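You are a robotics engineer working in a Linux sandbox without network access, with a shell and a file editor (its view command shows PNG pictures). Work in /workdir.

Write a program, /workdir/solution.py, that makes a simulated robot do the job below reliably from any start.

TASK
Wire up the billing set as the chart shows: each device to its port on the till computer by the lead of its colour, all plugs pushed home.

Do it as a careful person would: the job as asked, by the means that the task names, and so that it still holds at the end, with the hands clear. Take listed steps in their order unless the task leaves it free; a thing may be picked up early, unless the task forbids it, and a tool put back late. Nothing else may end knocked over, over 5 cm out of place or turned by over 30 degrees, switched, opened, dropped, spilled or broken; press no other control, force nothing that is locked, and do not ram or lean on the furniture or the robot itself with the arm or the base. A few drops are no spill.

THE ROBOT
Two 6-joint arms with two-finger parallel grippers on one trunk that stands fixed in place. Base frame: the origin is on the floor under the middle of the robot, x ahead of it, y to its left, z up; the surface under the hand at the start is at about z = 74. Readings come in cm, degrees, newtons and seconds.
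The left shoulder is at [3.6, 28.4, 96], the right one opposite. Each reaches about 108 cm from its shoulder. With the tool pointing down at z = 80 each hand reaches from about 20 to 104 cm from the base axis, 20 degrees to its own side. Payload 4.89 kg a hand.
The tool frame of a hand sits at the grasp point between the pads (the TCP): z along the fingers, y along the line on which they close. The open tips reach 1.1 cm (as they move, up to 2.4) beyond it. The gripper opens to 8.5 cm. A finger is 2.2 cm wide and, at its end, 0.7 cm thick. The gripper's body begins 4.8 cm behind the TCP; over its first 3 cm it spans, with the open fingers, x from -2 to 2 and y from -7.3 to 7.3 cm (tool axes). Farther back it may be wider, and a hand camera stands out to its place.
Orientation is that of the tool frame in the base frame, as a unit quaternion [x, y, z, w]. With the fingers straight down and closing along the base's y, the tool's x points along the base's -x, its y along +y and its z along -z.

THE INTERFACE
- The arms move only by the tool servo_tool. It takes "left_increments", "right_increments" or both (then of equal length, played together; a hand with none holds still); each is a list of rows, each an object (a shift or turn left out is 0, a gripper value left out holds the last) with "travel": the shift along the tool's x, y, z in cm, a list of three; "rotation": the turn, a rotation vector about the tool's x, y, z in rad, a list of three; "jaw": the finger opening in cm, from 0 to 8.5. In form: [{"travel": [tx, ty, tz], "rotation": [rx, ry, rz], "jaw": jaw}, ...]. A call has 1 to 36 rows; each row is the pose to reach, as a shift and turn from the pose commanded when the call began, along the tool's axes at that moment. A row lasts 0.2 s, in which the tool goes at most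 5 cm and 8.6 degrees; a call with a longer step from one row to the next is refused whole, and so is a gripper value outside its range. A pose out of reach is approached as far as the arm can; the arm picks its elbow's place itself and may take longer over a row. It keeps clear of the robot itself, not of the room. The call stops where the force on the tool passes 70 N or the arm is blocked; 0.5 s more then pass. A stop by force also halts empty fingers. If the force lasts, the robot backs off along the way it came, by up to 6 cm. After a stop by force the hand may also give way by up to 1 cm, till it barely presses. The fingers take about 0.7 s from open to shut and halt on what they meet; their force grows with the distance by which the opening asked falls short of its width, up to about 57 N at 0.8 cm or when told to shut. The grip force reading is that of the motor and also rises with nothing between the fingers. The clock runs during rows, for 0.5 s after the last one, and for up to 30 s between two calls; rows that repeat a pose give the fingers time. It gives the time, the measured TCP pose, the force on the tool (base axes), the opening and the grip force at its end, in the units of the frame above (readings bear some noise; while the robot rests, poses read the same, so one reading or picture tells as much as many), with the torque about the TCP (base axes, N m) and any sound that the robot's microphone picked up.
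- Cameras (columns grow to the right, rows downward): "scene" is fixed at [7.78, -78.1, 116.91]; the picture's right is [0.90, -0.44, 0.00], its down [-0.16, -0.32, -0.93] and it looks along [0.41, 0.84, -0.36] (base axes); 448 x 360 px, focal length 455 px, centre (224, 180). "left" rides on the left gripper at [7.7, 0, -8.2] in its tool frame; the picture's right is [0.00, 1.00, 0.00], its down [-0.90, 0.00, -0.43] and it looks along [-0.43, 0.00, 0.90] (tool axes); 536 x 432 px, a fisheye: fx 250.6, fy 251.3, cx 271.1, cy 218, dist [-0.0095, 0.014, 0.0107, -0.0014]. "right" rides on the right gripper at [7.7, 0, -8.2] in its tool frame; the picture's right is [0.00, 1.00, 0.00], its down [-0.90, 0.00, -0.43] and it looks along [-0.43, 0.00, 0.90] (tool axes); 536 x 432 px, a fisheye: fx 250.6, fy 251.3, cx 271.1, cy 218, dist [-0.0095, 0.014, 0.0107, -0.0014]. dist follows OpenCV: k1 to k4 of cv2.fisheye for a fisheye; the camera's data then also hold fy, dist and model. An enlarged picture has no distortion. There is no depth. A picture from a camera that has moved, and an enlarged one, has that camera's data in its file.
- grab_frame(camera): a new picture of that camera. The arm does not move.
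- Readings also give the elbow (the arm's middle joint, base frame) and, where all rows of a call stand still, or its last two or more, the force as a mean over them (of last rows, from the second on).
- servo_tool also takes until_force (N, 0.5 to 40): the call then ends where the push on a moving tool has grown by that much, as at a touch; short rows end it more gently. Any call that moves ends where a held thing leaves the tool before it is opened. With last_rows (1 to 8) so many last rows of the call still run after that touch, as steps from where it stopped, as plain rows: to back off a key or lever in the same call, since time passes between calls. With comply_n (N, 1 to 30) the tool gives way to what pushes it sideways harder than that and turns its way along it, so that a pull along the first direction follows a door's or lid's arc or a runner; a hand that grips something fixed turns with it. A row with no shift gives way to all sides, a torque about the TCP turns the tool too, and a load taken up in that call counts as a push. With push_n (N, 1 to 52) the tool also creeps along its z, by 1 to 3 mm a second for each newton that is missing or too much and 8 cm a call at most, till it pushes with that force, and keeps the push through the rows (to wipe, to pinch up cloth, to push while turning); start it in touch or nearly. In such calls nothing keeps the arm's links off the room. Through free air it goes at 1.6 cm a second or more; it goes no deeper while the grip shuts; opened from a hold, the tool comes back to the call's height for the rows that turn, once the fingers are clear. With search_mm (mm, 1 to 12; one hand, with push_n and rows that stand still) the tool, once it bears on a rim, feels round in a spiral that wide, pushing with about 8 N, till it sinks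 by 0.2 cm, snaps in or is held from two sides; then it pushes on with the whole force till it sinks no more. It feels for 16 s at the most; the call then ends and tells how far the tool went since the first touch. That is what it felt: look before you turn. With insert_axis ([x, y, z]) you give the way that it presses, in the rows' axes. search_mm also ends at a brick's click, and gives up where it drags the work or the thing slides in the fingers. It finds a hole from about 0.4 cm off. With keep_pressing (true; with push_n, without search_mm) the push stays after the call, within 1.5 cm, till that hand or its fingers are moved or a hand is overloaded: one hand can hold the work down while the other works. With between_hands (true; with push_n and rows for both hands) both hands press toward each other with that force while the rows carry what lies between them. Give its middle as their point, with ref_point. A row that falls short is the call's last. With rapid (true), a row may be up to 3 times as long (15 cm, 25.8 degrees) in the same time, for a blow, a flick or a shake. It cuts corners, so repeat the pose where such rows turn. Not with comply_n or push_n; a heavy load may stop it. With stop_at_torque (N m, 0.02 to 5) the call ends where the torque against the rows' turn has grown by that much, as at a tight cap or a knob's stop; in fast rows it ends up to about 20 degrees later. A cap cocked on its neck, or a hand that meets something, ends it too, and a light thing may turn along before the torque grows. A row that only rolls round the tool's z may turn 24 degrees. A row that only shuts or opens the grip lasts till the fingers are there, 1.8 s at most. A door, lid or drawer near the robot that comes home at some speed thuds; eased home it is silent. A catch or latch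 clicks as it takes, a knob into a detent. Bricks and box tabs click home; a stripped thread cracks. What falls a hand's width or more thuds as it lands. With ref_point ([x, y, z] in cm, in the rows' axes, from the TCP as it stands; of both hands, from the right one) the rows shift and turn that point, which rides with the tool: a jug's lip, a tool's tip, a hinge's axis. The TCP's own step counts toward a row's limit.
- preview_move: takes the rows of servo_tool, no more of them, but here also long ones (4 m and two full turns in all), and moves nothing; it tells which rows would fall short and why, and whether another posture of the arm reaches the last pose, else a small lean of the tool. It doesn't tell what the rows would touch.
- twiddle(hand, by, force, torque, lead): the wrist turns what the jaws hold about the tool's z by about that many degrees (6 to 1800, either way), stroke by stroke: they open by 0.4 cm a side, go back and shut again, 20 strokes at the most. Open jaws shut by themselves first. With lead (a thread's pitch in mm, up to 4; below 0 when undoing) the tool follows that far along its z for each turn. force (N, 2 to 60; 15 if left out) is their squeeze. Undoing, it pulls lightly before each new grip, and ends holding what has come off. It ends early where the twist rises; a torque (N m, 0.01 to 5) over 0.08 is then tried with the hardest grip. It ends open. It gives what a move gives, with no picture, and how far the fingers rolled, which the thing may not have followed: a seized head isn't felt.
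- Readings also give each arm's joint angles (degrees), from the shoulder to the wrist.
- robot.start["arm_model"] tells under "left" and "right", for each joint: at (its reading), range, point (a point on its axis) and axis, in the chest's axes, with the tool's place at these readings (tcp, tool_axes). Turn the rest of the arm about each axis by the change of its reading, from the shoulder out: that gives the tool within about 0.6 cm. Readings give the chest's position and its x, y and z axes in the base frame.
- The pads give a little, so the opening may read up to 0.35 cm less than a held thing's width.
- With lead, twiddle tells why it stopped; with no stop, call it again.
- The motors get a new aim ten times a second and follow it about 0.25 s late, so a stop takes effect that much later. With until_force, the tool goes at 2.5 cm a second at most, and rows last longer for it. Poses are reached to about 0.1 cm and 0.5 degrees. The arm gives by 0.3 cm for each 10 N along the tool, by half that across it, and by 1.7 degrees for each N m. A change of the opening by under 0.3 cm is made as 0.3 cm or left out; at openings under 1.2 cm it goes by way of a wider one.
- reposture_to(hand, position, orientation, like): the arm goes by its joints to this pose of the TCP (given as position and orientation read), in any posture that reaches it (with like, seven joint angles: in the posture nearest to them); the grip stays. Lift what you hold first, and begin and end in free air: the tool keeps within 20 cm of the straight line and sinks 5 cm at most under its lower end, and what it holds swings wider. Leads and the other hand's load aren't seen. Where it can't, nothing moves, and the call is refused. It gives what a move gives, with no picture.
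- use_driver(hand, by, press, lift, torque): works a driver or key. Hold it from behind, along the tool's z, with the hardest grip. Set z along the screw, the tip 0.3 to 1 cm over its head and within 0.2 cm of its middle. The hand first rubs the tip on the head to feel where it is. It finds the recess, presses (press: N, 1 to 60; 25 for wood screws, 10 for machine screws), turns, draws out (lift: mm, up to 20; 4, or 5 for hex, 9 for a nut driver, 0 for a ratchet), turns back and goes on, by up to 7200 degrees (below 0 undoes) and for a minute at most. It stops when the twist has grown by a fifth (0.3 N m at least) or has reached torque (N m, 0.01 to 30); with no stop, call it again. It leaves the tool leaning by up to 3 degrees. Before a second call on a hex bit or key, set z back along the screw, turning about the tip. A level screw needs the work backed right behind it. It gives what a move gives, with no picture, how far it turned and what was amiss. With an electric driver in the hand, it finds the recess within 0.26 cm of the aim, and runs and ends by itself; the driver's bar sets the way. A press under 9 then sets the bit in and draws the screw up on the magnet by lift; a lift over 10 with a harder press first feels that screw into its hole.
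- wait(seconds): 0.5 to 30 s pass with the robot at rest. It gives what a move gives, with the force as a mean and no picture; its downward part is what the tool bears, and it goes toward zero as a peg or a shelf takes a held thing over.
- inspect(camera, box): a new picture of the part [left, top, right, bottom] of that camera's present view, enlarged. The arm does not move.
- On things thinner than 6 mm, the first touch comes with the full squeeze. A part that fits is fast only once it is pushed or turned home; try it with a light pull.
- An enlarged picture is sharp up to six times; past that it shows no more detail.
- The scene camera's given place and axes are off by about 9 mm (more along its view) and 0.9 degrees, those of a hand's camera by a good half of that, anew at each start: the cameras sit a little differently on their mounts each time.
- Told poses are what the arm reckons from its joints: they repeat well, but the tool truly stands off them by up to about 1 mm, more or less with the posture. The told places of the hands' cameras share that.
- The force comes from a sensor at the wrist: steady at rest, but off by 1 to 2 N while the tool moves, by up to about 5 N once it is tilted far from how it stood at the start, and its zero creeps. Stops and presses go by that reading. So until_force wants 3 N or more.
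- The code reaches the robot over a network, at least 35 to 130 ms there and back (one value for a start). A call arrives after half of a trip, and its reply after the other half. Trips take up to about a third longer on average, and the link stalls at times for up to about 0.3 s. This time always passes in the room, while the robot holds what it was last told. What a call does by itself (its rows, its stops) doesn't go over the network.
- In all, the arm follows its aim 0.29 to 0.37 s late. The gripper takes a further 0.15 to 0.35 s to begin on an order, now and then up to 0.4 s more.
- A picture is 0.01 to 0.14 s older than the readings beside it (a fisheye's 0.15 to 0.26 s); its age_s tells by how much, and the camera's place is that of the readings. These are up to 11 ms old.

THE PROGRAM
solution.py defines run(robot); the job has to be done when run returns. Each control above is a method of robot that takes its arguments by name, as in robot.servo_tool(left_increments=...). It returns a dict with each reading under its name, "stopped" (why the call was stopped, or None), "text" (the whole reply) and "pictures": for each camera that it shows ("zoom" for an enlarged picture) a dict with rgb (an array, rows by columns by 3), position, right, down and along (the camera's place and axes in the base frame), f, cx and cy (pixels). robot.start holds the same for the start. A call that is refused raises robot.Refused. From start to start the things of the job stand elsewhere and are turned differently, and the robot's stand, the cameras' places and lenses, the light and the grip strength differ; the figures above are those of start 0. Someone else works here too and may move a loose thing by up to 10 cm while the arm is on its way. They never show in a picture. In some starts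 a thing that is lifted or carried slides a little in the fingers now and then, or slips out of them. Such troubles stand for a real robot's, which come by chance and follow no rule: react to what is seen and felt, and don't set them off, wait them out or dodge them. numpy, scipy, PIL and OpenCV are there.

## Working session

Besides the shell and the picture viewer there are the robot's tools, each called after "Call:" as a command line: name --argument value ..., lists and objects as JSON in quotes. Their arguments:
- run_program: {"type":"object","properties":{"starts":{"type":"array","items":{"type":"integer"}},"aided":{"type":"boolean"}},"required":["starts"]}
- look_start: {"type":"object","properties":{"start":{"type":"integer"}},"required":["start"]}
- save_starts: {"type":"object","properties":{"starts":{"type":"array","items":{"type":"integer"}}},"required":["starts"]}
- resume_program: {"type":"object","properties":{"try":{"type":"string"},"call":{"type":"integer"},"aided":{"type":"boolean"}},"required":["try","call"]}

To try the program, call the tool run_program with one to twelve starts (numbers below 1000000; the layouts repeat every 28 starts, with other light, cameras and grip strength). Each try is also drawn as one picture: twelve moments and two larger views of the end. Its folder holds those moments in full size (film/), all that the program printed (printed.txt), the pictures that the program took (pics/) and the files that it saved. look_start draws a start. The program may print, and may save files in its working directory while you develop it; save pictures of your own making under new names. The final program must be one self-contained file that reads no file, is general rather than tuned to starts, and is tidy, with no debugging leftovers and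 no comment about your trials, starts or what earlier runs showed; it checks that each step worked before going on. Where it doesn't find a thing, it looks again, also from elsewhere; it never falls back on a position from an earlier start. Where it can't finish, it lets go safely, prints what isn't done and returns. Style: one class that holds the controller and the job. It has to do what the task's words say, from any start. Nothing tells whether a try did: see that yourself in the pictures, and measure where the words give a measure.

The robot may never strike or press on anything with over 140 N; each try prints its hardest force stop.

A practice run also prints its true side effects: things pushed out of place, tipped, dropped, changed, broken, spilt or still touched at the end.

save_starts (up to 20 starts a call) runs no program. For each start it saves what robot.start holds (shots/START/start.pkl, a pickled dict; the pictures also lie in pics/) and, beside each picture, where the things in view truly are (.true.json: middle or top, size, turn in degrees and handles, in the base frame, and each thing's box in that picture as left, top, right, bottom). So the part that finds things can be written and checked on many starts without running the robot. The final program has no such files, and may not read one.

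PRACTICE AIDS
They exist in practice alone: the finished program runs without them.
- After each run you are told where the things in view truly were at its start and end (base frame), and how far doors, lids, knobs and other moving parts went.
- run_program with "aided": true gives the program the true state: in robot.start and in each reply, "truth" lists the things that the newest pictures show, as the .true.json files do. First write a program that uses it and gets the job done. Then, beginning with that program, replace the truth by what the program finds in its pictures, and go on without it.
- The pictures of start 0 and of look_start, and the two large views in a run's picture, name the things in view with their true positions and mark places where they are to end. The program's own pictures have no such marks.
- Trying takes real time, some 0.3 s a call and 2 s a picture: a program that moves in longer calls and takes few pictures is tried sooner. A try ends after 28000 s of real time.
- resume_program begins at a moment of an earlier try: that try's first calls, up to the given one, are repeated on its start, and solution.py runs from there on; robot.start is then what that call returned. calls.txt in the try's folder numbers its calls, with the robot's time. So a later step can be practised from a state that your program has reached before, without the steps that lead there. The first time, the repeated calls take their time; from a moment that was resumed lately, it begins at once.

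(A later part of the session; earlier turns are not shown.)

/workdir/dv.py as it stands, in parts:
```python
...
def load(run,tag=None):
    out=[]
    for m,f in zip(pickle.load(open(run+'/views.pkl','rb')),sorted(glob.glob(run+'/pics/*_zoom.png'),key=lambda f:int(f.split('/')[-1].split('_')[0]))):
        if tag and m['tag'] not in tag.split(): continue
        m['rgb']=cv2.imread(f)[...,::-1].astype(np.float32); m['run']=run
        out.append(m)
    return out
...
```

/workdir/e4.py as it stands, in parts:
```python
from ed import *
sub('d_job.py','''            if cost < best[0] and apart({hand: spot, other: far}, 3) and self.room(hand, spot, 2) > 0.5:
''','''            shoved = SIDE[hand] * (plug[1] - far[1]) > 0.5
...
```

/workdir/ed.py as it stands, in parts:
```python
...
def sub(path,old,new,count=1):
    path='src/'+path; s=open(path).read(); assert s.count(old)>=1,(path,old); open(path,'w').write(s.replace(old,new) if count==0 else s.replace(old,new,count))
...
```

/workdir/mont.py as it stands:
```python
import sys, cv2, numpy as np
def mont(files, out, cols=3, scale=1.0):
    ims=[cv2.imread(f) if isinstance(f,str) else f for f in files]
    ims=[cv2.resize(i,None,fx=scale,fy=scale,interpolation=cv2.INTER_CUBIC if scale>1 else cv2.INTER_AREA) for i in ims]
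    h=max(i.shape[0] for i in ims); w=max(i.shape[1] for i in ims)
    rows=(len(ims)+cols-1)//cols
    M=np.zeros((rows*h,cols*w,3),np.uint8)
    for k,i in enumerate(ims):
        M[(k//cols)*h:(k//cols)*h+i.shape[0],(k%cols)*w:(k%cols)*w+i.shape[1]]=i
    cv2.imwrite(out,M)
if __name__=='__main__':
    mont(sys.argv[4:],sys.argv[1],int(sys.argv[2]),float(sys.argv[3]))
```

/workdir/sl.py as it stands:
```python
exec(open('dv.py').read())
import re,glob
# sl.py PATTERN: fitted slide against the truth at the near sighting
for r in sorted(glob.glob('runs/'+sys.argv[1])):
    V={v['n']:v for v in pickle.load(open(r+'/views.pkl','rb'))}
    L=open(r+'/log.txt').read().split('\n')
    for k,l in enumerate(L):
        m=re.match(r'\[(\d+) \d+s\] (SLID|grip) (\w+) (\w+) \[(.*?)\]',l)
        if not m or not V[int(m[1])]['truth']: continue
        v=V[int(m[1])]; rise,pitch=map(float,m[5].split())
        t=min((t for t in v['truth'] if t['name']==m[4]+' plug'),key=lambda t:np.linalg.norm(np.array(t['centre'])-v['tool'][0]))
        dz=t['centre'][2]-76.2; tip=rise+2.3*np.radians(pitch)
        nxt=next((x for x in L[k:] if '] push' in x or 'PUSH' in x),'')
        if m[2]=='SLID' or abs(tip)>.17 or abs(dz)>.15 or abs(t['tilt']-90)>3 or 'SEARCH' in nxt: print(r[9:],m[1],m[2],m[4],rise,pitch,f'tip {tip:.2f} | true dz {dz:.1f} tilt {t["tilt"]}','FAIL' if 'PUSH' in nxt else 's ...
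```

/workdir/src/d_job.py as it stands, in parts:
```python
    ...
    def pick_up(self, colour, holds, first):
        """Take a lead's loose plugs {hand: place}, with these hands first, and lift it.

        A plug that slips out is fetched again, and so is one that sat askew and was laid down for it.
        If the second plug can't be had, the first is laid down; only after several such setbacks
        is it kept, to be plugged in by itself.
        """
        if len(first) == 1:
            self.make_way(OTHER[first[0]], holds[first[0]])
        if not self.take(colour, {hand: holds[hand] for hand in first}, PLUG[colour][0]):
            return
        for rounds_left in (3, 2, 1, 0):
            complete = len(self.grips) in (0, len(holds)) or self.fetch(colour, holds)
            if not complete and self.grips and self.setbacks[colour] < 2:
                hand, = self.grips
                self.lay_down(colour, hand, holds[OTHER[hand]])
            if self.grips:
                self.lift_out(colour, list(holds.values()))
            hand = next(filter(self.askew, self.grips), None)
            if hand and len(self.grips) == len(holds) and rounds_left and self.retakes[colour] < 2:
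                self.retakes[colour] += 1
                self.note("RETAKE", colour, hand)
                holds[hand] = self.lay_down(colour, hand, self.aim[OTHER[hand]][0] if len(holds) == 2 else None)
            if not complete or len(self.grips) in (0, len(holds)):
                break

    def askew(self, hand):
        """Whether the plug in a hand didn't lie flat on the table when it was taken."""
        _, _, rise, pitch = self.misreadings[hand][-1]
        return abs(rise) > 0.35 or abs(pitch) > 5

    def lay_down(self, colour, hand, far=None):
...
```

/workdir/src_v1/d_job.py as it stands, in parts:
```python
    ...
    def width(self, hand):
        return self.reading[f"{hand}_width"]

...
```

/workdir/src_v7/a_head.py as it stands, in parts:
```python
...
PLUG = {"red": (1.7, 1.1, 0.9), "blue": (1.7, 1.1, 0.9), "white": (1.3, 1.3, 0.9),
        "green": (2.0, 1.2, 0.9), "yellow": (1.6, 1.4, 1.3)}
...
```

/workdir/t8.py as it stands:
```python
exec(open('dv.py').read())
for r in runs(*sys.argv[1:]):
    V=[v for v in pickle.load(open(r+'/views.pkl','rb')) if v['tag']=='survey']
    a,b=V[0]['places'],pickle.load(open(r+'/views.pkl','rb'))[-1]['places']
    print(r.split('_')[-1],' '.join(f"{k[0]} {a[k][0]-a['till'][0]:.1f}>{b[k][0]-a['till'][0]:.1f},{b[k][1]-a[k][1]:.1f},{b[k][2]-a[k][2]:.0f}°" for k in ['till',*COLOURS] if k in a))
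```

Call:
run_program --starts '[128,132,133,134,136,137,138,139,114,116,125,130]' --aided true

```text
start 128: the program ran to its end; ended at 506 s after 349 calls; force stops 0; side effects: none; picture: runs/033_start128/film.png
truly, at the start (base frame, cm): blue lead middle [42.2, 3.5, 74.3]; blue plug middle [43.3, 25.5, 74.5], turned -3.0 degrees; blue plug middle [41.1, -18.6, 74.5], turned 177.0 degrees; red lead middle [26.5, -4.8, 74.3]; red plug middle [27.5, 17.3, 74.5], turned -2.0 degrees; red plug middle [25.6, -26.9, 74.5], turned 178.0 degrees; green lead middle [47.3, -8.4, 74.3]; green plug middle [47.0, 13.6, 74.6], turned 1.0 degrees; green plug middle [47.7, -30.5, 74.6], turned -179.0 degrees; yellow lead middle [31.3, 1.5, 74.3]; yellow plug middle [31.8, 23.8, 74.7], turned -1.0 degrees; yellow plug middle [30.8, -20.8, 74.7], turned 179.0 degrees; white lead middle [36.9, -8.7, 74.3]; white plug middle [34.8, 13.3, 74.6], turned 5.0 degrees; white plug middle [38.9, -30.7, 74.6], turned -175.0 degrees; price display middle [59.2, -14.9, 83.0], turned -90.0 degrees
truly, at the end (base frame, cm): blue lead middle [40.2, 15.7, 74.8]; blue plug middle [49.8, 28.2, 76.2], turned -91.0 degrees; blue plug middle [50.1, 4.3, 76.2], turned -90.0 degrees; red lead middle [40.3, 13.7, 75.1]; red plug middle [53.1, 15.8, 76.2], turned -90.0 degrees; red plug middle [50.1, 8.3, 76.2], turned -90.0 degrees; green lead middle [42.6, -4.6, 74.9]; green plug middle [50.0, -3.6, 76.2], turned -95.0 degrees; green plug middle [53.1, -14.9, 76.2], turned -91.0 degrees; yellow lead middle [39.3, -16.3, 75.0]; yellow plug middle [50.3, -7.8, 76.2], turned -90.0 degrees; yellow plug middle [51.1, -23.4, 76.2], turned -91.0 degrees; white lead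 middle [42.1, -15.7, 75.0]; white plug middle [50.1, 0.3, 76.2], turned -90.0 degrees; white plug middle [50.5, -31.4, 76.2], turned -91.0 degrees; slotted upright middle [53.5, 40.8, 86.2], turned -90.0 degrees

start 132: the program ran to its end; ended at 475 s after 341 calls; force stops 0; side effects: none; picture: runs/033_start132/film.png
truly, at the start (base frame, cm): blue lead middle [41.1, 4.7, 74.3]; blue plug middle [41.1, 26.8, 74.5], turned 0.0 degrees; blue plug middle [41.0, -17.4, 74.5], turned 180.0 degrees; red lead middle [26.7, -2.9, 74.3]; red plug middle [23.2, 18.8, 74.5], turned 20.0 degrees; red plug middle [26.6, -24.8, 74.5], turned 177.0 degrees; green lead middle [46.5, -5.7, 74.3]; green plug middle [48.0, 16.3, 74.6], turned -4.0 degrees; green plug middle [45.2, -27.8, 74.6], turned 176.0 degrees; yellow lead middle [30.3, 6.6, 74.3]; yellow plug middle [29.2, 28.8, 74.7], turned 2.0 degrees; yellow plug middle [30.9, -15.7, 74.7], turned -178.0 degrees; white lead middle [36.1, -3.5, 74.3]; white plug middle [34.6, 18.6, 74.6], turned 4.0 degrees; white plug middle [37.5, -25.6, 74.6], turned -176.0 degrees; price display middle [59.2, -14.9, 83.0], turned -90.0 degrees
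truly, at the end (base frame, cm): blue lead middle [43.0, 11.9, 75.0]; blue plug middle [48.1, 28.3, 76.2], turned -91.0 degrees; blue plug middle [50.1, 4.3, 76.2], turned -91.0 degrees; red lead middle [40.3, 13.7, 75.0]; red plug middle [53.1, 15.8, 76.2], turned -91.0 degrees; red plug middle [50.1, 8.2, 76.2], turned -90.0 degrees; green lead middle [43.5, -8.1, 74.8]; green plug middle [50.1, -3.8, 76.2], turned -89.0 degrees; green plug middle [53.1, -14.9, 76.2], turned -90.0 degrees; yellow lead middle [39.3, -16.3, 75.0]; yellow plug middle [50.3, -7.8, 76.2], turned -90.0 degrees; yellow plug middle [51.3, -23.4, 76.2], turned -91.0 degrees; white lead middle [43.3, -13.7, 75.1]; white plug middle [50.0, 0.2, 76.2], turned -90.0 degrees; white plug middle [50.5, -31.2, 76.2], turned -91.0 degrees; slotted upright middle [53.5, 40.8, 86.2], turned -90.0 degrees

start 133: the program ran to its end; ended at 405 s after 320 calls; force stops 0; side effects: none; picture: runs/033_start133/film.png
truly, at the start (base frame, cm): blue lead middle [49.2, 9.6, 74.3]; blue plug middle [48.5, 31.7, 74.5], turned 2.0 degrees; blue plug middle [48.9, -12.5, 74.5], turned 177.0 degrees; red lead middle [35.2, 8.1, 74.3]; red plug middle [35.9, 30.2, 74.5], turned -2.0 degrees; red plug middle [34.6, -13.9, 74.5], turned 178.0 degrees; green lead middle [52.7, 2.7, 74.3]; green plug middle [54.1, 24.7, 74.6], turned -5.0 degrees; green plug middle [50.5, -19.3, 74.6], turned 165.0 degrees; yellow lead middle [41.2, 12.6, 74.3]; yellow plug middle [41.2, 34.9, 74.7], turned 0.0 degrees; yellow plug middle [41.3, -9.7, 74.7], turned -180.0 degrees; white lead middle [43.0, 1.1, 74.3]; white plug middle [43.4, 23.3, 74.6], turned -1.0 degrees; white plug middle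 [42.5, -21.0, 74.6], turned 179.0 degrees; slotted upright middle [63.5, 45.8, 86.2], turned -90.0 degrees
truly, at the end (base frame, cm): blue lead middle [50.1, 20.4, 74.9]; blue plug middle [59.7, 33.7, 76.2], turned -90.0 degrees; blue plug middle [60.1, 9.2, 76.2], turned -90.0 degrees; red lead middle [49.0, 18.5, 75.1]; red plug middle [60.8, 21.3, 76.2], turned -90.0 degrees; red plug middle [60.0, 13.2, 76.2], turned -90.0 degrees; green lead middle [52.6, 0.0, 75.0]; green plug middle [60.1, 1.3, 76.2], turned -93.0 degrees; green plug middle [63.1, -9.9, 76.2], turned -91.0 degrees; yellow lead middle [49.4, -11.5, 75.0]; yellow plug middle [60.3, -2.8, 76.2], turned -90.0 degrees; yellow plug middle [61.3, -18.4, 76.2], turned -90.0 degrees; white lead middle [52.0, -10.7, 75.1]; white plug middle [60.1, 5.2, 76.2], turned -90.0 degrees; white plug middle [60.5, -26.3, 76.2], turned -91.0 degrees; price fence middle [38.0, 50.3, 76.1], turned -90.0 degrees

start 134: the program ran to its end; ended at 430 s after 326 calls; force stops 0; side effects: none; picture: runs/033_start134/film.png
truly, at the start (base frame, cm): blue lead middle [52.7, 0.1, 74.3]; blue plug middle [49.4, 22.0, 74.5], turned 9.0 degrees; blue plug middle [56.0, -21.7, 74.5], turned -171.0 degrees; red lead middle [36.9, -12.7, 74.3]; red plug middle [35.0, 9.4, 74.5], turned 5.0 degrees; red plug middle [38.9, -34.7, 74.5], turned -175.0 degrees; green lead middle [52.1, -11.6, 74.3]; green plug middle [52.5, 10.5, 74.6], turned 0.0 degrees; green plug middle [51.9, -33.7, 74.6], turned 179.0 degrees; yellow lead middle [41.4, 2.0, 74.3]; yellow plug middle [39.7, 24.2, 74.7], turned 4.0 degrees; yellow plug middle [43.1, -20.2, 74.7], turned -176.0 degrees; white lead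 middle [45.4, -8.3, 74.3]; white plug middle [43.5, 13.7, 74.6], turned 5.0 degrees; white plug middle [47.2, -30.4, 74.6], turned -175.0 degrees; receipt printer middle [63.9, 21.4, 79.3], turned -92.0 degrees
truly, at the end (base frame, cm): blue lead middle [52.5, 7.0, 75.0]; blue plug middle [58.5, 23.3, 76.2], turned -93.0 degrees; blue plug middle [60.1, -0.7, 76.2], turned -89.0 degrees; red lead middle [50.3, 8.8, 75.0]; red plug middle [63.1, 10.8, 76.2], turned -91.0 degrees; red plug middle [60.1, 3.3, 76.2], turned -90.0 degrees; green lead middle [53.7, -13.0, 74.8]; green plug middle [60.1, -8.8, 76.2], turned -89.0 degrees; green plug middle [63.1, -19.9, 76.2], turned -90.0 degrees; yellow lead middle [49.4, -21.4, 75.0]; yellow plug middle [60.3, -12.7, 76.2], turned -90.0 degrees; yellow plug middle [61.3, -28.4, 76.2], turned -90.0 degrees; white lead middle [53.5, -18.5, 75.1]; white plug middle [60.1, -4.7, 76.2], turned -90.0 degrees; white plug middle [60.6, -36.2, 76.2], turned -93.0 degrees; price fence middle [38.0, 40.3, 76.1], turned -90.0 degrees

start 136: the program ran to its end; ended at 496 s after 357 calls; force stops 0; side effects: none; picture: runs/033_start136/film.png
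truly, at the start (base frame, cm): blue lead middle [47.4, 17.1, 74.3]; blue plug middle [44.2, 39.0, 74.5], turned 8.0 degrees; blue plug middle [50.6, -4.8, 74.5], turned -172.0 degrees; red lead middle [32.8, 5.3, 74.3]; red plug middle [36.5, 26.9, 74.6], turned -20.0 degrees; red plug middle [31.8, -16.8, 74.5], turned 178.0 degrees; green lead middle [51.7, 9.9, 74.3]; green plug middle [50.3, 31.9, 74.6], turned 4.0 degrees; green plug middle [53.1, -12.2, 74.6], turned -176.0 degrees; yellow lead middle [34.3, 14.4, 74.3]; yellow plug middle [31.7, 36.5, 74.7], turned 4.0 degrees; yellow plug middle [37.0, -7.7, 74.7], turned -173.0 degrees; white lead middle [39.8, 7.6, 74.3]; white plug middle [39.5, 29.8, 74.6], turned 1.0 degrees; white plug middle [40.1, -14.5, 74.6], turned -179.0 degrees; price display middle [64.2, -4.9, 83.0], turned -90.0 degrees
truly, at the end (base frame, cm): blue lead middle [48.1, 22.7, 74.9]; blue plug middle [54.7, 38.4, 76.2], turned -91.0 degrees; blue plug middle [55.1, 14.5, 76.2], turned -89.0 degrees; red lead middle [45.3, 24.1, 75.0]; red plug middle [58.1, 25.8, 76.2], turned -91.0 degrees; red plug middle [55.0, 18.5, 76.2], turned -88.0 degrees; green lead middle [46.0, 2.4, 74.8]; green plug middle [55.1, 6.6, 76.2], turned -92.0 degrees; green plug middle [58.0, -5.0, 76.2], turned -87.0 degrees; yellow lead middle [44.4, -6.3, 75.0]; yellow plug middle [55.3, 2.5, 76.2], turned -89.0 degrees; yellow plug middle [56.3, -13.4, 76.2], turned -90.0 degrees; white lead middle [48.2, -4.1, 75.3]; white plug middle [55.1, 10.7, 76.2], turned -93.0 degrees; white plug middle [55.6, -21.4, 76.2], turned -91.0 degrees; back panel middle [46.7, 55.3, 79.4], turned -90.0 degrees

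start 137: the program ran to its end; ended at 507 s after 364 calls; force stops 0; side effects: none; picture: runs/033_start137/film.png
truly, at the start (base frame, cm): blue lead middle [38.7, -2.8, 74.3]; blue plug middle [38.9, 19.3, 74.5], turned 0.0 degrees; blue plug middle [38.5, -24.9, 74.5], turned 180.0 degrees; red lead middle [29.1, -7.3, 74.3]; red plug middle [27.1, 14.7, 74.5], turned 5.0 degrees; red plug middle [31.2, -29.3, 74.5], turned -175.0 degrees; green lead middle [44.2, -5.9, 74.3]; green plug middle [45.4, 16.1, 74.6], turned -3.0 degrees; green plug middle [43.1, -28.0, 74.6], turned 177.0 degrees; yellow lead middle [30.5, 1.2, 74.3]; yellow plug middle [28.5, 23.4, 74.7], turned 5.0 degrees; yellow plug middle [32.5, -21.0, 74.7], turned -175.0 degrees; white lead middle [35.4, -5.5, 74.3]; white plug middle [35.4, 16.6, 74.6], turned 0.0 degrees; white plug middle [35.4, -27.6, 74.6], turned 180.0 degrees; bar code reader middle [59.2, 15.8, 80.7], turned -90.0 degrees
truly, at the end (base frame, cm): blue lead middle [42.7, 11.0, 75.6]; blue plug middle [47.3, 28.2, 76.2], turned -85.0 degrees; blue plug middle [50.1, 4.2, 76.2], turned -88.0 degrees; red lead middle [40.2, 13.4, 75.2]; red plug middle [53.1, 15.8, 76.2], turned -91.0 degrees; red plug middle [50.1, 8.3, 76.2], turned -90.0 degrees; green lead middle [40.4, -10.8, 74.9]; green plug middle [50.1, -3.7, 76.2], turned -90.0 degrees; green plug middle [53.1, -15.0, 76.2], turned -88.0 degrees; yellow lead middle [39.4, -16.1, 75.0]; yellow plug middle [50.3, -7.7, 76.2], turned -90.0 degrees; yellow plug middle [51.3, -23.4, 76.2], turned -90.0 degrees; white lead middle [40.8, -14.8, 75.3]; white plug middle [50.1, 0.3, 76.2], turned -90.0 degrees; white plug middle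 [47.5, -31.6, 76.2], turned -94.0 degrees; slotted upright middle [53.5, 40.8, 86.2], turned -90.0 degrees

start 138: the program ran to its end; ended at 474 s after 328 calls; force stops 0; side effects: none; picture: runs/033_start138/film.png
truly, at the start (base frame, cm): blue lead middle [43.9, 4.7, 74.3]; blue plug middle [45.8, 26.6, 74.5], turned -13.0 degrees; blue plug middle [42.6, -17.4, 74.5], turned 176.0 degrees; red lead middle [31.1, -7.0, 74.3]; red plug middle [32.6, 15.0, 74.5], turned -4.0 degrees; red plug middle [29.7, -29.1, 74.5], turned 176.0 degrees; green lead middle [45.2, -1.9, 74.3]; green plug middle [46.7, 20.2, 74.6], turned -5.0 degrees; green plug middle [43.9, -23.9, 74.6], turned 177.0 degrees; yellow lead middle [36.9, 5.5, 74.3]; yellow plug middle [40.0, 27.6, 74.7], turned -8.0 degrees; yellow plug middle [33.8, -16.6, 74.7], turned 172.0 degrees; white lead middle [39.5, -4.1, 74.3]; white plug middle [41.0, 18.0, 74.6], turned -4.0 degrees; white plug middle [38.0, -26.1, 74.6], turned 176.0 degrees; power supply middle [62.9, -31.4, 76.4], turned -90.0 degrees
truly, at the end (base frame, cm): blue lead middle [44.9, 15.3, 74.9]; blue plug middle [54.7, 28.3, 76.2], turned -89.0 degrees; blue plug middle [55.0, 4.4, 76.1], turned -85.0 degrees; red lead middle [45.3, 14.2, 75.2]; red plug middle [58.1, 16.0, 76.2], turned -90.0 degrees; red plug middle [55.0, 8.5, 76.2], turned -90.0 degrees; green lead middle [47.6, -5.0, 75.0]; green plug middle [55.1, -3.4, 76.2], turned -92.0 degrees; green plug middle [58.1, -14.9, 76.2], turned -91.0 degrees; yellow lead middle [44.4, -16.2, 75.0]; yellow plug middle [55.3, -7.4, 76.2], turned -92.0 degrees; yellow plug middle [56.3, -23.4, 76.2], turned -90.0 degrees; white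 lead middle [47.3, -15.7, 75.1]; white plug middle [55.0, 0.6, 76.2], turned -90.0 degrees; white plug middle [55.6, -31.4, 76.2], turned -90.0 degrees; back panel middle [46.7, 45.3, 79.4], turned -90.0 degrees

start 139: the program ran to its end; ended at 480 s after 333 calls; force stops 0; side effects: none; picture: runs/033_start139/film.png
truly, at the start (base frame, cm): blue lead middle [45.2, 9.8, 74.3]; blue plug middle [47.5, 31.8, 74.5], turned -6.0 degrees; blue plug middle [43.0, -12.2, 74.5], turned 174.0 degrees; red lead middle [36.2, 7.8, 74.4]; red plug middle [39.8, 29.6, 74.5], turned -6.0 degrees; red plug middle [31.7, -13.7, 74.5], turned 169.0 degrees; green lead middle [50.8, 6.0, 74.3]; green plug middle [51.3, 28.1, 74.6], turned -1.0 degrees; green plug middle [50.5, -16.1, 74.6], turned 179.0 degrees; yellow lead middle [35.9, -0.7, 74.3]; yellow plug middle [36.4, 21.6, 74.7], turned -5.0 degrees; yellow plug middle [35.5, -22.9, 74.7], turned 179.0 degrees; white lead middle [41.0, -3.0, 74.3]; white plug middle [40.3, 19.1, 74.6], turned 2.0 degrees; white plug middle [41.7, -25.1, 74.6], turned -178.0 degrees; price display middle [64.2, -9.9, 83.0], turned -90.0 degrees
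truly, at the end (base frame, cm): blue lead middle [45.2, 20.5, 74.8]; blue plug middle [54.8, 33.3, 76.2], turned -91.0 degrees; blue plug middle [55.1, 9.3, 76.2], turned -90.0 degrees; red lead middle [45.2, 18.1, 75.0]; red plug middle [58.1, 20.8, 76.2], turned -90.0 degrees; red plug middle [55.0, 13.3, 76.2], turned -89.0 degrees; green lead middle [47.7, 0.2, 74.9]; green plug middle [55.1, 1.3, 76.2], turned -90.0 degrees; green plug middle [58.1, -9.9, 76.2], turned -91.0 degrees; yellow lead middle [44.4, -11.5, 75.0]; yellow plug middle [55.3, -2.8, 76.2], turned -90.0 degrees; yellow plug middle [56.3, -18.5, 76.2], turned -89.0 degrees; white lead middle [47.0, -10.8, 75.0]; white plug middle [55.1, 5.2, 76.2], turned -89.0 degrees; white plug middle [55.5, -26.4, 76.2], turned -90.0 degrees; back panel middle [46.7, 50.3, 79.4], turned -90.0 degrees

start 114: the program ran to its end; ended at 490 s after 356 calls; force stops 0; side effects: none; picture: runs/033_start114/film.png
truly, at the start (base frame, cm): blue lead middle [50.8, 13.8, 74.3]; blue plug middle [48.1, 35.7, 74.5], turned 7.0 degrees; blue plug middle [53.5, -8.1, 74.5], turned -173.0 degrees; red lead middle [31.9, -0.9, 74.3]; red plug middle [30.8, 21.2, 74.5], turned 3.0 degrees; red plug middle [33.2, -22.9, 74.5], turned -177.0 degrees; green lead middle [50.8, 3.7, 74.3]; green plug middle [47.9, 25.6, 74.6], turned 8.0 degrees; green plug middle [54.0, -18.2, 74.6], turned -171.0 degrees; yellow lead middle [36.4, 11.6, 74.3]; yellow plug middle [37.0, 33.9, 74.7], turned -2.0 degrees; yellow plug middle [35.8, -10.7, 74.7], turned 178.0 degrees; white lead middle [42.5, -2.6, 74.3]; white plug middle [38.6, 19.2, 74.6], turned 10.0 degrees; white plug middle [46.4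, -24.3, 74.6], turned -170.0 degrees; price display middle [64.2, -9.9, 83.0], turned -90.0 degrees
truly, at the end (base frame, cm): blue lead middle [45.2, 20.5, 75.0]; blue plug middle [54.7, 33.5, 76.2], turned -90.0 degrees; blue plug middle [55.1, 8.7, 76.2], turned -89.0 degrees; red lead middle [45.3, 18.6, 75.2]; red plug middle [58.1, 20.8, 76.2], turned -91.0 degrees; red plug middle [55.1, 12.7, 76.2], turned -90.0 degrees; green lead middle [47.8, 0.1, 75.0]; green plug middle [55.1, 0.7, 76.2], turned -91.0 degrees; green plug middle [58.1, -9.9, 76.2], turned -90.0 degrees; yellow lead middle [44.3, -11.8, 75.0]; yellow plug middle [55.3, -3.3, 76.2], turned -90.0 degrees; yellow plug middle [56.3, -18.4, 76.2], turned -90.0 degrees; white lead middle [46.8, -11.0, 75.0]; white plug middle [55.1, 4.6, 76.2], turned -90.0 degrees; white plug middle [55.5, -26.4, 76.2], turned -91.0 degrees; back panel middle [46.7, 50.3, 79.4], turned -90.0 degrees

start 116: the program ran to its end; ended at 496 s after 337 calls; force stops 0; side effects: none; picture: runs/033_start116/film.png
truly, at the start (base frame, cm): blue lead middle [48.2, 13.8, 74.3]; blue plug middle [43.5, 35.3, 74.5], turned 24.0 degrees; blue plug middle [50.8, -8.1, 74.5], turned -171.0 degrees; red lead middle [33.1, -3.9, 74.3]; red plug middle [31.4, 18.1, 74.5], turned 8.0 degrees; red plug middle [34.2, -26.0, 74.5], turned -179.0 degrees; green lead middle [43.8, 5.6, 74.4]; green plug middle [50.3, 26.8, 74.6], turned -16.0 degrees; green plug middle [36.4, -15.2, 74.6], turned 153.0 degrees; yellow lead middle [34.1, 9.3, 74.3]; yellow plug middle [34.4, 31.6, 74.7], turned -1.0 degrees; yellow plug middle [34.3, -13.0, 74.7], turned 178.0 degrees; white lead middle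 [38.8, -1.3, 74.3]; white plug middle [37.9, 20.8, 74.6], turned 2.0 degrees; white plug middle [39.7, -23.4, 74.6], turned -178.0 degrees; bar code reader middle [64.2, 20.8, 80.7], turned -90.0 degrees
truly, at the end (base frame, cm): blue lead middle [48.4, 16.9, 74.9]; blue plug middle [54.9, 32.9, 76.2], turned -88.0 degrees; blue plug middle [55.1, 9.3, 76.2], turned -89.0 degrees; red lead middle [45.4, 19.0, 75.0]; red plug middle [58.1, 20.8, 76.2], turned -90.0 degrees; red plug middle [55.1, 13.3, 76.2], turned -90.0 degrees; green lead middle [45.9, -2.9, 74.8]; green plug middle [55.1, 1.3, 76.2], turned -91.0 degrees; green plug middle [58.1, -9.9, 76.2], turned -89.0 degrees; yellow lead middle [44.3, -11.4, 75.0]; yellow plug middle [55.2, -2.7, 76.2], turned -90.0 degrees; yellow plug middle [56.3, -18.4, 76.2], turned -90.0 degrees; white lead middle [47.6, -9.4, 75.2]; white plug middle [55.1, 5.3, 76.2], turned -91.0 degrees; white plug middle [55.5, -26.1, 76.2], turned -91.0 degrees; back panel middle [46.7, 50.3, 79.4], turned -90.0 degrees

start 125: the program ran to its end; ended at 444 s after 318 calls; force stops 0; side effects: none; picture: runs/033_start125/film.png
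truly, at the start (base frame, cm): blue lead middle [53.3, 9.8, 74.4]; blue plug middle [48.2, 31.3, 74.5], turned 13.0 degrees; blue plug middle [57.0, -11.9, 74.5], turned -174.0 degrees; red lead middle [35.0, 3.6, 74.3]; red plug middle [34.6, 25.7, 74.5], turned 1.0 degrees; red plug middle [35.5, -18.5, 74.5], turned -179.0 degrees; green lead middle [51.8, -1.0, 74.3]; green plug middle [53.6, 21.0, 74.9], turned -4.0 degrees; green plug middle [50.2, -23.1, 74.6], turned 175.0 degrees; yellow lead middle [40.0, -2.6, 74.3]; yellow plug middle [41.2, 19.7, 74.7], turned -3.0 degrees; yellow plug middle [38.9, -24.9, 74.7], turned 177.0 degrees; white lead middle [50.5, 11.1, 74.3]; white plug middle [57.0, 32.1, 74.6], turned -16.0 degrees; white plug middle [45.1, -10.2, 74.6], turned 167.0 degrees; price display middle [69.2, -9.9, 83.0], turned -90.0 degrees
truly, at the end (base frame, cm): blue lead middle [52.4, 16.7, 75.0]; blue plug middle [58.8, 33.1, 76.2], turned -86.0 degrees; blue plug middle [60.1, 9.2, 76.1], turned -90.0 degrees; red lead middle [50.2, 18.7, 75.0]; red plug middle [63.0, 20.7, 76.1], turned -92.0 degrees; red plug middle [60.0, 13.2, 76.2], turned -90.0 degrees; green lead middle [52.4, -0.9, 74.9]; green plug middle [60.1, 1.2, 76.2], turned -90.0 degrees; green plug middle [63.1, -9.9, 76.2], turned -90.0 degrees; yellow lead middle [49.4, -11.7, 74.9]; yellow plug middle [60.3, -2.8, 76.2], turned -90.0 degrees; yellow plug middle [61.2, -18.8, 76.2], turned -88.0 degrees; white lead middle [53.2, -8.8, 75.0]; white plug middle [60.1, 5.2, 76.2], turned -90.0 degrees; white plug middle [60.5, -26.3, 76.2], turned -93.0 degrees; price fence middle [38.0, 50.3, 76.1], turned -90.0 degrees

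start 130: the program ran to its end; ended at 456 s after 340 calls; force stops 0; side effects: none; picture: runs/033_start130/film.png
truly, at the start (base frame, cm): blue lead middle [53.1, -2.6, 74.3]; blue plug middle [50.9, 19.3, 74.5], turned 16.0 degrees; blue plug middle [53.8, -24.6, 74.5], turned -176.0 degrees; red lead middle [34.1, -11.4, 74.3]; red plug middle [33.6, 10.7, 74.5], turned 1.0 degrees; red plug middle [34.7, -33.4, 74.5], turned -179.0 degrees; green lead middle [51.0, -11.6, 74.3]; green plug middle [49.9, 10.4, 74.6], turned 6.0 degrees; green plug middle [51.4, -33.7, 74.6], turned -179.0 degrees; yellow lead middle [36.0, 1.2, 74.3]; yellow plug middle [34.3, 23.4, 74.7], turned 4.0 degrees; yellow plug middle [37.7, -21.1, 74.7], turned -176.0 degrees; white lead middle [41.6, -10.5, 74.3]; white plug middle [40.7, 11.7, 74.6], turned 2.0 degrees; white plug middle [42.4, -32.5, 74.6], turned -178.0 degrees; bar code reader middle [64.1, 10.8, 80.7], turned -90.0 degrees
truly, at the end (base frame, cm): blue lead middle [45.2, 9.6, 74.9]; blue plug middle [54.7, 23.4, 76.2], turned -87.0 degrees; blue plug middle [55.1, -0.4, 76.1], turned -88.0 degrees; red lead middle [45.3, 9.2, 75.1]; red plug middle [58.0, 10.9, 76.2], turned -92.0 degrees; red plug middle [55.1, 3.6, 76.2], turned -89.0 degrees; green lead middle [47.1, -10.6, 75.0]; green plug middle [55.1, -8.3, 76.2], turned -92.0 degrees; green plug middle [58.1, -19.8, 76.2], turned -92.0 degrees; yellow lead middle [44.4, -21.3, 75.0]; yellow plug middle [55.3, -12.3, 76.2], turned -91.0 degrees; yellow plug middle [56.3, -28.6, 76.2], turned -89.0 degrees; white lead middle [47.2, -20.6, 75.1]; white plug middle [55.1, -4.4, 76.2], turned -90.0 degrees; white plug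 middle [55.6, -36.3, 76.2], turned -90.0 degrees; back panel middle [46.7, 40.3, 79.4], turned -90.0 degrees
```

```bash
cd /workdir && python3 t8.py '033*' | cut -c1-200; python3 sq.py '033*' | cut -c1-220; cat runs/033*/printed.txt | head; grep -h "SEARCH" runs/033*/log.txt | cut -c1-220; grep -H "FORCE\|HEARD" runs/033*/log.txt | cut -c10-150; grep "white device\|seek white" runs/033_start137/log.txt | cut -c1-250; grep -h "push red device\|seek red" runs/033_start133/log.txt | cut -c1-250
```

```text
start114 t 0.0>0.4,-0.5,0° r 3.0>3.2,0.0,-0° b 0.0>-0.2,1.7,-4° w 0.4>0.5,-0.0,-0° g 2.9>3.0,0.0,1° y 0.9>1.0,0.0,0°
start116 t 0.0>0.4,0.1,0° r 3.1>3.2,-0.0,-0° b -0.6>-0.0,1.2,-3° w -1.4>0.6,0.1,-0° g 3.0>3.1,0.0,-0° y 1.0>1.1,0.0,2°
start125 t 0.0>0.5,0.0,0° r 2.9>3.3,-0.1,1° b -0.8>-1.0,1.6,-6° w 0.5>0.6,0.0,-0° g 3.1>3.1,-0.0,-0° y -0.4>1.1,0.1,-2°
start128 t 0.0>0.0,0.1,0° r 2.8>2.9,-0.0,-0° b -0.2>-0.3,1.4,-3° w 0.5>0.6,0.0,0° g 3.0>3.1,0.0,1° y 1.0>1.1,0.0,1°
start130 t 0.0>1.2,-0.0,0° r 3.8>3.9,-0.0,-1° b -1.1>0.5,1.4,-5° w 1.2>1.3,0.0,-0° g 3.6>3.8,0.0,-1° y 1.8>1.8,0.0,1°
start132 t 0.0>0.1,0.0,0° r 2.9>3.0,-0.0,-0° b -2.2>-1.8,1.8,-6° w -0.3>0.5,0.2,-1° g 3.0>3.1,-0.0,-1° y 1.0>1.1,0.0,-0°
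start133 t 0.0>0.4,-0.0,0° r -1.9>0.7,0.2,-2° b -0.3>-0.4,2.0,-5° w 0.6>0.6,0.0,-0° g 3.1>3.1,-0.0,-0° y 1.1>1.1,0.0,0°
start134 t 0.0>0.4,0.1,0° r 3.0>3.1,-0.0,-1° b -3.8>-1.4,1.7,-5° w 0.5>0.6,0.1,-0° g 3.0>3.0,-0.0,0° y 1.0>1.0,0.0,1°
start136 t 0.0>0.7,0.2,0° r 3.6>3.7,0.0,0° b 0.6>0.4,1.6,-4° w 1.1>1.2,0.0,1° g 3.6>3.7,0.0,0° y 1.6>1.8,-0.0,0°
start137 t 0.0>-0.1,0.1,0° r 3.1>3.2,-0.0,-0° b -4.5>-2.5,1.9,-1° w -4.9>-2.4,-0.1,0° g 3.1>3.2,-0.0,-0° y 1.1>1.2,-0.0,1°
start138 t 0.0>2.1,0.1,0° r 3.9>4.9,0.1,-1° b 1.7>1.5,1.5,-3° w 2.1>2.3,-0.0,-0° g 4.6>4.7,-0.0,-0° y 2.6>2.8,-0.0,-1°
start139 t 0.0>0.1,0.0,0° r 3.0>3.1,-0.0,1° b 0.0>-0.2,1.5,-4° w 0.4>0.5,0.0,-0° g 2.9>3.0,0.0,-0° y 0.8>1.0,-0.0,-0°
033:114(2) h h h . B push@97 short:back_off@98 h . Gvb2.6 W Y R =10
033:116(4) h . G Wvg h . Bvwvg3.6 short:push@191 Y R =10
033:125(13) B Gvb2.6 slid@112 h . W Y R =10
033:128(16) h . G h . Bvg2.6 h . W Y h . R =10
033:130(18) Tb/@28 B Gvb2.6 h . Wvb Y R =10
033:132(20) G h h . Bvg2.6 Wvb1.8 Y h h . R =10
033:133(21) B Gvb2.6 lost@89 short:lift_out@89 . Gvb2.6 W Y R =10
033:134(22) G h . Bvg2.6 Wvb1.8 Y R =10
033:136(24) Tg/@28 G h . Wvg h . Bvwvg3.6 R h . Y =10
033:137(25) h . G . Bvg Y Wvbvgvy3.8 R =10
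033:138(26) B Gvb2.6 h h . Wvb Y R =10
033:139(27) h . G h . Bvg2.6 h . W R Y =10
[97 166s] PUSH FAILED blue till 0.4:-0 0.6:9 0.9:6 1.0:10 1.1:18 1.1:23 1.1:28 1.1:38 1.1:43 SEARCH [-0.3  -0.25  0.23] None  PULL -0.1
[191 295s] push blue device 0.5:-1 0.7:3 1.1:8 1.3:8 1.6:5 1.8:13 1.9:20 1.9:25 2.1:27 2.2:32 2.3:39 SEARCH [ 1.14 -0.25  0.05] snap : it sank and bears ag
start137/log.txt:[286 406s] FORCE take_seated ([-6.9  0.4  4.7] [-0.6  0.4 -0.4])
[23 29s] seek white True 0.96 [ 46.36 -31.38  -3.23] 0.01 None
[237 331s] rim white device 0.99 white [-0.18 -0.02]
[239 334s] rim white device 0.99 white [0.02 0.01]
[258 360s] push white device 0.5:0 0.8:4 1.3:3 1.6:4 2.1:4 2.6:4 3.0:4 3.5:3 3.9:3 4.4:4 4.8:4 5.3:4 5.7:3 6.2:4 6.5:8 6.7:9 6.9:10
[362 503s] check white device [-0.03  0.    0.  ] 0.95 0.02 0.04 0.49 -0.00
[22 28s] seek red True 0.90 [59.55 21.14  2.1 ] 0.00 None
[276 349s] push red device 0.5:-1 0.7:6 1.1:6 1.7:3 2.2:4 2.6:5 3.2:-1 3.5:4 3.9:3 4.4:3 4.7:5 5.2:4 5.7:3 5.9:10 6.2:10 6.3:13
[297 380s] seek red True 0.94 [62.09 21.33  0.46] 0.01 [62.71 21.27  2.04]
```

```bash
cd /workdir && sed -n '/\] plan blue/,/\] order/p' runs/033_start114/log.txt | grep -v "look for" | cut -c1-170; python3 sl.py '033_start114' | head -8; grep -B3 -A12 "LOST" runs/033_start133/log.txt | cut -c1-150
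```

```text
[26 30s] plan blue 5.11 (left)
[34 42s] ref left blue [-0.1  0. ]
[37 46s] haul blue left 4.07 [ 30.48  33.2  119.57] 21 [ 48.49   1.45 -60.43]
[42 66s] haul blue left 5.44 [ 30.48  30.2  127.88] 21 [ 51.99   2.55 -54.3 ]
[47 74s] haul blue left 7.10 [ 33.48  27.2  126.94] 30 [ 52.11   2.42 -53.06]
[53 88s] haul blue left 1.00 None None [ 51.88   2.96 -57.  ]
[59 96s] grasp blue () {right:(1.82 77.01)}
[60 96s] ref right blue [ 0.2 -2. ]
[60 96s] lift blue () 0.00
[65 107s] rim blue device 0.99 blue [-0.16  0.01]
[67 109s] rim blue device 0.98 blue [-0.02 -0.  ]
[67 109s] grip left blue [0.02 0.  ] 0.00
[75 118s] push blue device 0.5:0 0.7:7 0.8:11 1.0:12 1.1:17 1.4:15
[82 132s] rim blue till 0.99 blue [-0.08  0.  ]
[84 134s] rim blue till 0.99 blue [0.07 0.02]
[84 134s] grip right blue [-0.01  2.  ] 0.04
[97 166s] PUSH FAILED blue till 0.4:-0 0.6:9 0.9:6 1.0:10 1.1:18 1.1:23 1.1:28 1.1:38 1.1:43 SEARCH [-0.3  -0.25  0.23] None  PULL -0.1
[98 168s] SHORT back_off  {right:([-0.34 -0.03 -0.46] [ 0.5 -0.1 -0.4])}
[100 169s] rim blue till 0.61 blue [-0.27 -0.42]
[102 171s] rim blue till 0.99 blue [ 0.01 -0.01]
[102 171s] grip right blue [-0.13  2.  ] 0.02
[112 184s] push blue till 0.5:0 0.8:3 1.0:8 1.2:13 1.3:16 1.4:19 1.4:24 1.8:20
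[118 190s] seek blue True 0.96 [56.25 33.51 -2.89] 0.02 [56.27 33.74  0.98]
[122 194s] survey {r:([31 21 94] [ 33 -23 -89]) w:([ 39  19 100] [ 46 -24 -78]) g:([48 26 98] [ 54 -18 -80]) y:([37 34 90] [ 36 -10 -91])}
[122 194s] order gwyr {g:b}
start114 84 grip blue -0.01 2.0 tip 0.07 | true dz 0.1 tilt 90 FAIL
start114 102 grip blue -0.13 2.0 tip -0.05 | true dz 0.2 tilt 89 
[86 109s] ref left green [ 0.14 -2.  ]
[87 109s] ref right green [-0.04  0.  ]
[87 109s] lift green (blue) 2.60
[89 111s] LOST {'right'} lift_out
[89 111s] SHORT lift_out row 3 (right hand): the held thing left the tool; the commanded  {left:([-0.03 -0.02  0.02] [-0.4  0.  -0.1]) right:([ 0.   -
[93 118s] look for green right ([ 51.1  -16.89 -87.  ]) [  50.7   -19.35 -104.  ]
[93 118s] haul green left 2.60 None None [ 51.1  -16.89 -87.  ]
[100 126s] ref right green [-0.04 -2.  ]
[100 126s] lift green (blue) 2.60
[105 136s] rim green device 0.98 green [-0.09 -0.  ]
[107 138s] rim green device 0.97 green [-0.06  0.02]
[107 138s] grip right green [0.14 0.  ] 0.09
[115 148s] push green device 0.5:0 0.7:5 1.0:13 1.1:17 1.3:14 1.5:17
[121 160s] rim green till 0.99 green [0.04 0.05]
[123 162s] rim green till 0.99 green [ 0.01 -0.  ]
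[123 162s] grip left green [-0.01  0.  ] 0.07
```

```bash
cd /workdir && cat > q2.py <<'E'
exec(open('dv.py').read())
import glob,collections
D=collections.defaultdict(collections.Counter)
for r in sorted(glob.glob('runs/02[347]_*')+glob.glob('runs/03[23]_*')):
    for v in pickle.load(open(r+'/views.pkl','rb')):
        if v['tag'] in('note_grip','sight') and v['colour']: D[v['tag'],v['colour']][round(v['width']-PLUG[v['colour']][0],2)]+=1
for k,c in sorted(D.items()): print(k,sorted(c.items()))
E
python3 q2.py
```

```text
('note_grip', 'blue') [(-0.04, 8), (-0.03, 12), (-0.02, 48), (-0.01, 3), (0.0, 2), (0.01, 10), (0.02, 28), (0.03, 24), (0.07, 1), (0.09, 2), (0.12, 1)]
('note_grip', 'green') [(-0.02, 11), (-0.01, 31), (0.0, 64), (0.01, 16), (0.02, 2), (0.04, 2), (0.08, 2)]
('note_grip', 'red') [(-0.04, 7), (-0.03, 16), (-0.02, 43), (-0.01, 3), (0.0, 1), (0.01, 10), (0.02, 24), (0.03, 13)]
('note_grip', 'white') [(-0.03, 23), (-0.02, 30), (-0.01, 22), (0.01, 11), (0.02, 22), (0.03, 14)]
('note_grip', 'yellow') [(-0.02, 6), (-0.01, 16), (0.0, 81), (0.01, 18), (0.03, 1)]
('sight', 'blue') [(-0.04, 14), (-0.03, 32), (-0.02, 81), (-0.01, 6), (0.0, 4), (0.01, 16), (0.02, 51), (0.03, 36), (0.07, 2), (0.09, 4), (0.12, 2)]
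('sight', 'green') [(-0.02, 18), (-0.01, 54), (0.0, 126), (0.01, 32), (0.02, 4), (0.04, 3), (0.05, 6)]
('sight', 'red') [(-0.04, 10), (-0.03, 22), (-0.02, 85), (-0.01, 8), (0.0, 2), (0.01, 16), (0.02, 47), (0.03, 39)]
('sight', 'white') [(-0.03, 49), (-0.02, 76), (-0.01, 51), (0.0, 4), (0.01, 21), (0.02, 22), (0.03, 17)]
('sight', 'yellow') [(-0.02, 12), (-0.01, 32), (0.0, 165), (0.01, 36), (0.04, 2)]
```

```bash
cd /workdir && python3 - <<'E'
exec(open('ed.py').read())
sub('d_job.py','''    def askew(self, hand):
        """Whether the plug in a hand didn't lie flat on the table when it was taken."""
        _, _, rise, pitch = self.misreadings[hand][-1]
        return abs(rise) > 0.35 or abs(pitch) > 5
''','''    def askew(self, colour, hand):
        """Whether the plug in a hand didn't lie flat on the table when it was taken."""
        _, _, rise, pitch = self.misreadings[hand][-1]
        return abs(rise) > 0.35 or abs(pitch) > 5 or self.width(hand) > PLUG[colour][0] + 0.06
''')
sub('d_job.py',"hand = next(filter(self.askew, self.grips), None)","hand = next((hand for hand in self.grips if self.askew(colour, hand)), None)")
E
cat > q3.py <<'E'
exec(open('dv.py').read())
import glob
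DEV=('till computer','receipt printer','bar code reader','power supply','price display','card terminal','card reader')
for r in sorted(glob.glob('runs/0[123][0-9]_*')):
    try: V=pickle.load(open(r+'/views.pkl','rb'))
    except Exception: continue
    last={}
    for v in V:
        for t in v.get('truth') or []:
            if 'plug' in t['name'] or 'lead' in t['name']: continue
            c=np.array(t['centre']); k=t['name']
            if k in last and k in DEV and (abs(c[1]-last[k][1][1])>2.8 or c[0]-last[k][1][0]<-2.8): print(r[5:],k,last[k][0],last[k][1],v['n'],c)
            last[k]=(v['n'],c)
E
python3 q3.py | head -30; grep -c "NOT SEEN" runs/0[23]*/log.txt | grep -v ":0" | tr '\n' ' '
```

```text
016_start1 till computer 238 [57.7  0.2 76.7] 254 [53.5  0.2 76.7]
016_start1 till computer 254 [53.5  0.2 76.7] 257 [48.4  0.3 80.2]
016_start1 bar code reader 172 [59.2 15.8 80.7] 429 [55.8 13.6 80.7]
016_start1 till computer 476 [48.4 -1.3 80.2] 492 [46.6 -7.2 80.4]
016_start1 till computer 494 [47.  -9.2 80.3] 496 [43.9 -7.8 80.9]
016_start1 price display 461 [ 59.2 -14.9  83. ] 527 [ 50.9 -16.8  83. ]
017_start14 power supply 373 [ 55.5 -30.4  76.4] 391 [ 49.5 -29.1  76.4]
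017_start14 power supply 422 [ 47.5 -28.   76.4] 433 [ 42.4 -24.8  76.4]
017_start14 card terminal 254 [ 57.7 -22.2  76.9] 437 [ 51.8 -21.3  76.9]
017_start14 power supply 443 [ 42.4 -24.8  76.4] 453 [ 56.5 -19.1  82.1]
018_start23 price display 196 [ 59.3 -14.9  83. ] 204 [ 55.1 -15.9  83. ]
018_start5 power supply 192 [ 54.7 -41.3  76.4] 249 [ 49.7 -38.2  76.4]
018_start5 till computer 214 [57.8 -9.7 76.7] 261 [ 48.6 -14.5  76.7]
runs/021_start32/log.txt:1 runs/021_start45/log.txt:10 runs/021_start51/log.txt:2 runs/023_start24/log.txt:3 runs/024_start60/log.txt:1 runs/024_start62/log.txt:1 runs/024_start67/log.txt:1 runs/024_start70/log.txt:1 runs/024_start73/log.txt:2 runs/027_start101/log.txt:5 runs/027_start88/log.txt:2 runs/032_start121/log.txt:3 
```

```bash
cd /workdir && cat > q4.py <<'E'
exec(open('dv.py').read())
import glob
n=0
for r in sorted(glob.glob('runs/0[23][0-9]_*')):
    try: V=pickle.load(open(r+'/views.pkl','rb'))
    except Exception: continue
    seen=[]
    for v in V:
        if not v.get('truth'): continue
        P=[(t['name'],np.array(t['centre'])) for t in v['truth'] if 'plug' in t['name']]
        if v['tag'] in('survey',): seen=(seen if prev=='survey' else [])+P
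        elif v['tag']=='look_closely' and prev in('survey','look_closely') and not v['grips']:
            n+=1
            for k,c in P:
                d=[np.linalg.norm(c-c2) for k2,c2 in seen if k2==k]
                if len(d)>=2 and min(d)>1 and np.linalg.norm((c-v['target'])[:2])<25: print(r[5:],v['n'],k,c,round(min(d),1))
        prev=v['tag']
print(n)
E
python3 q4.py | tail -20
```

```text
822
```

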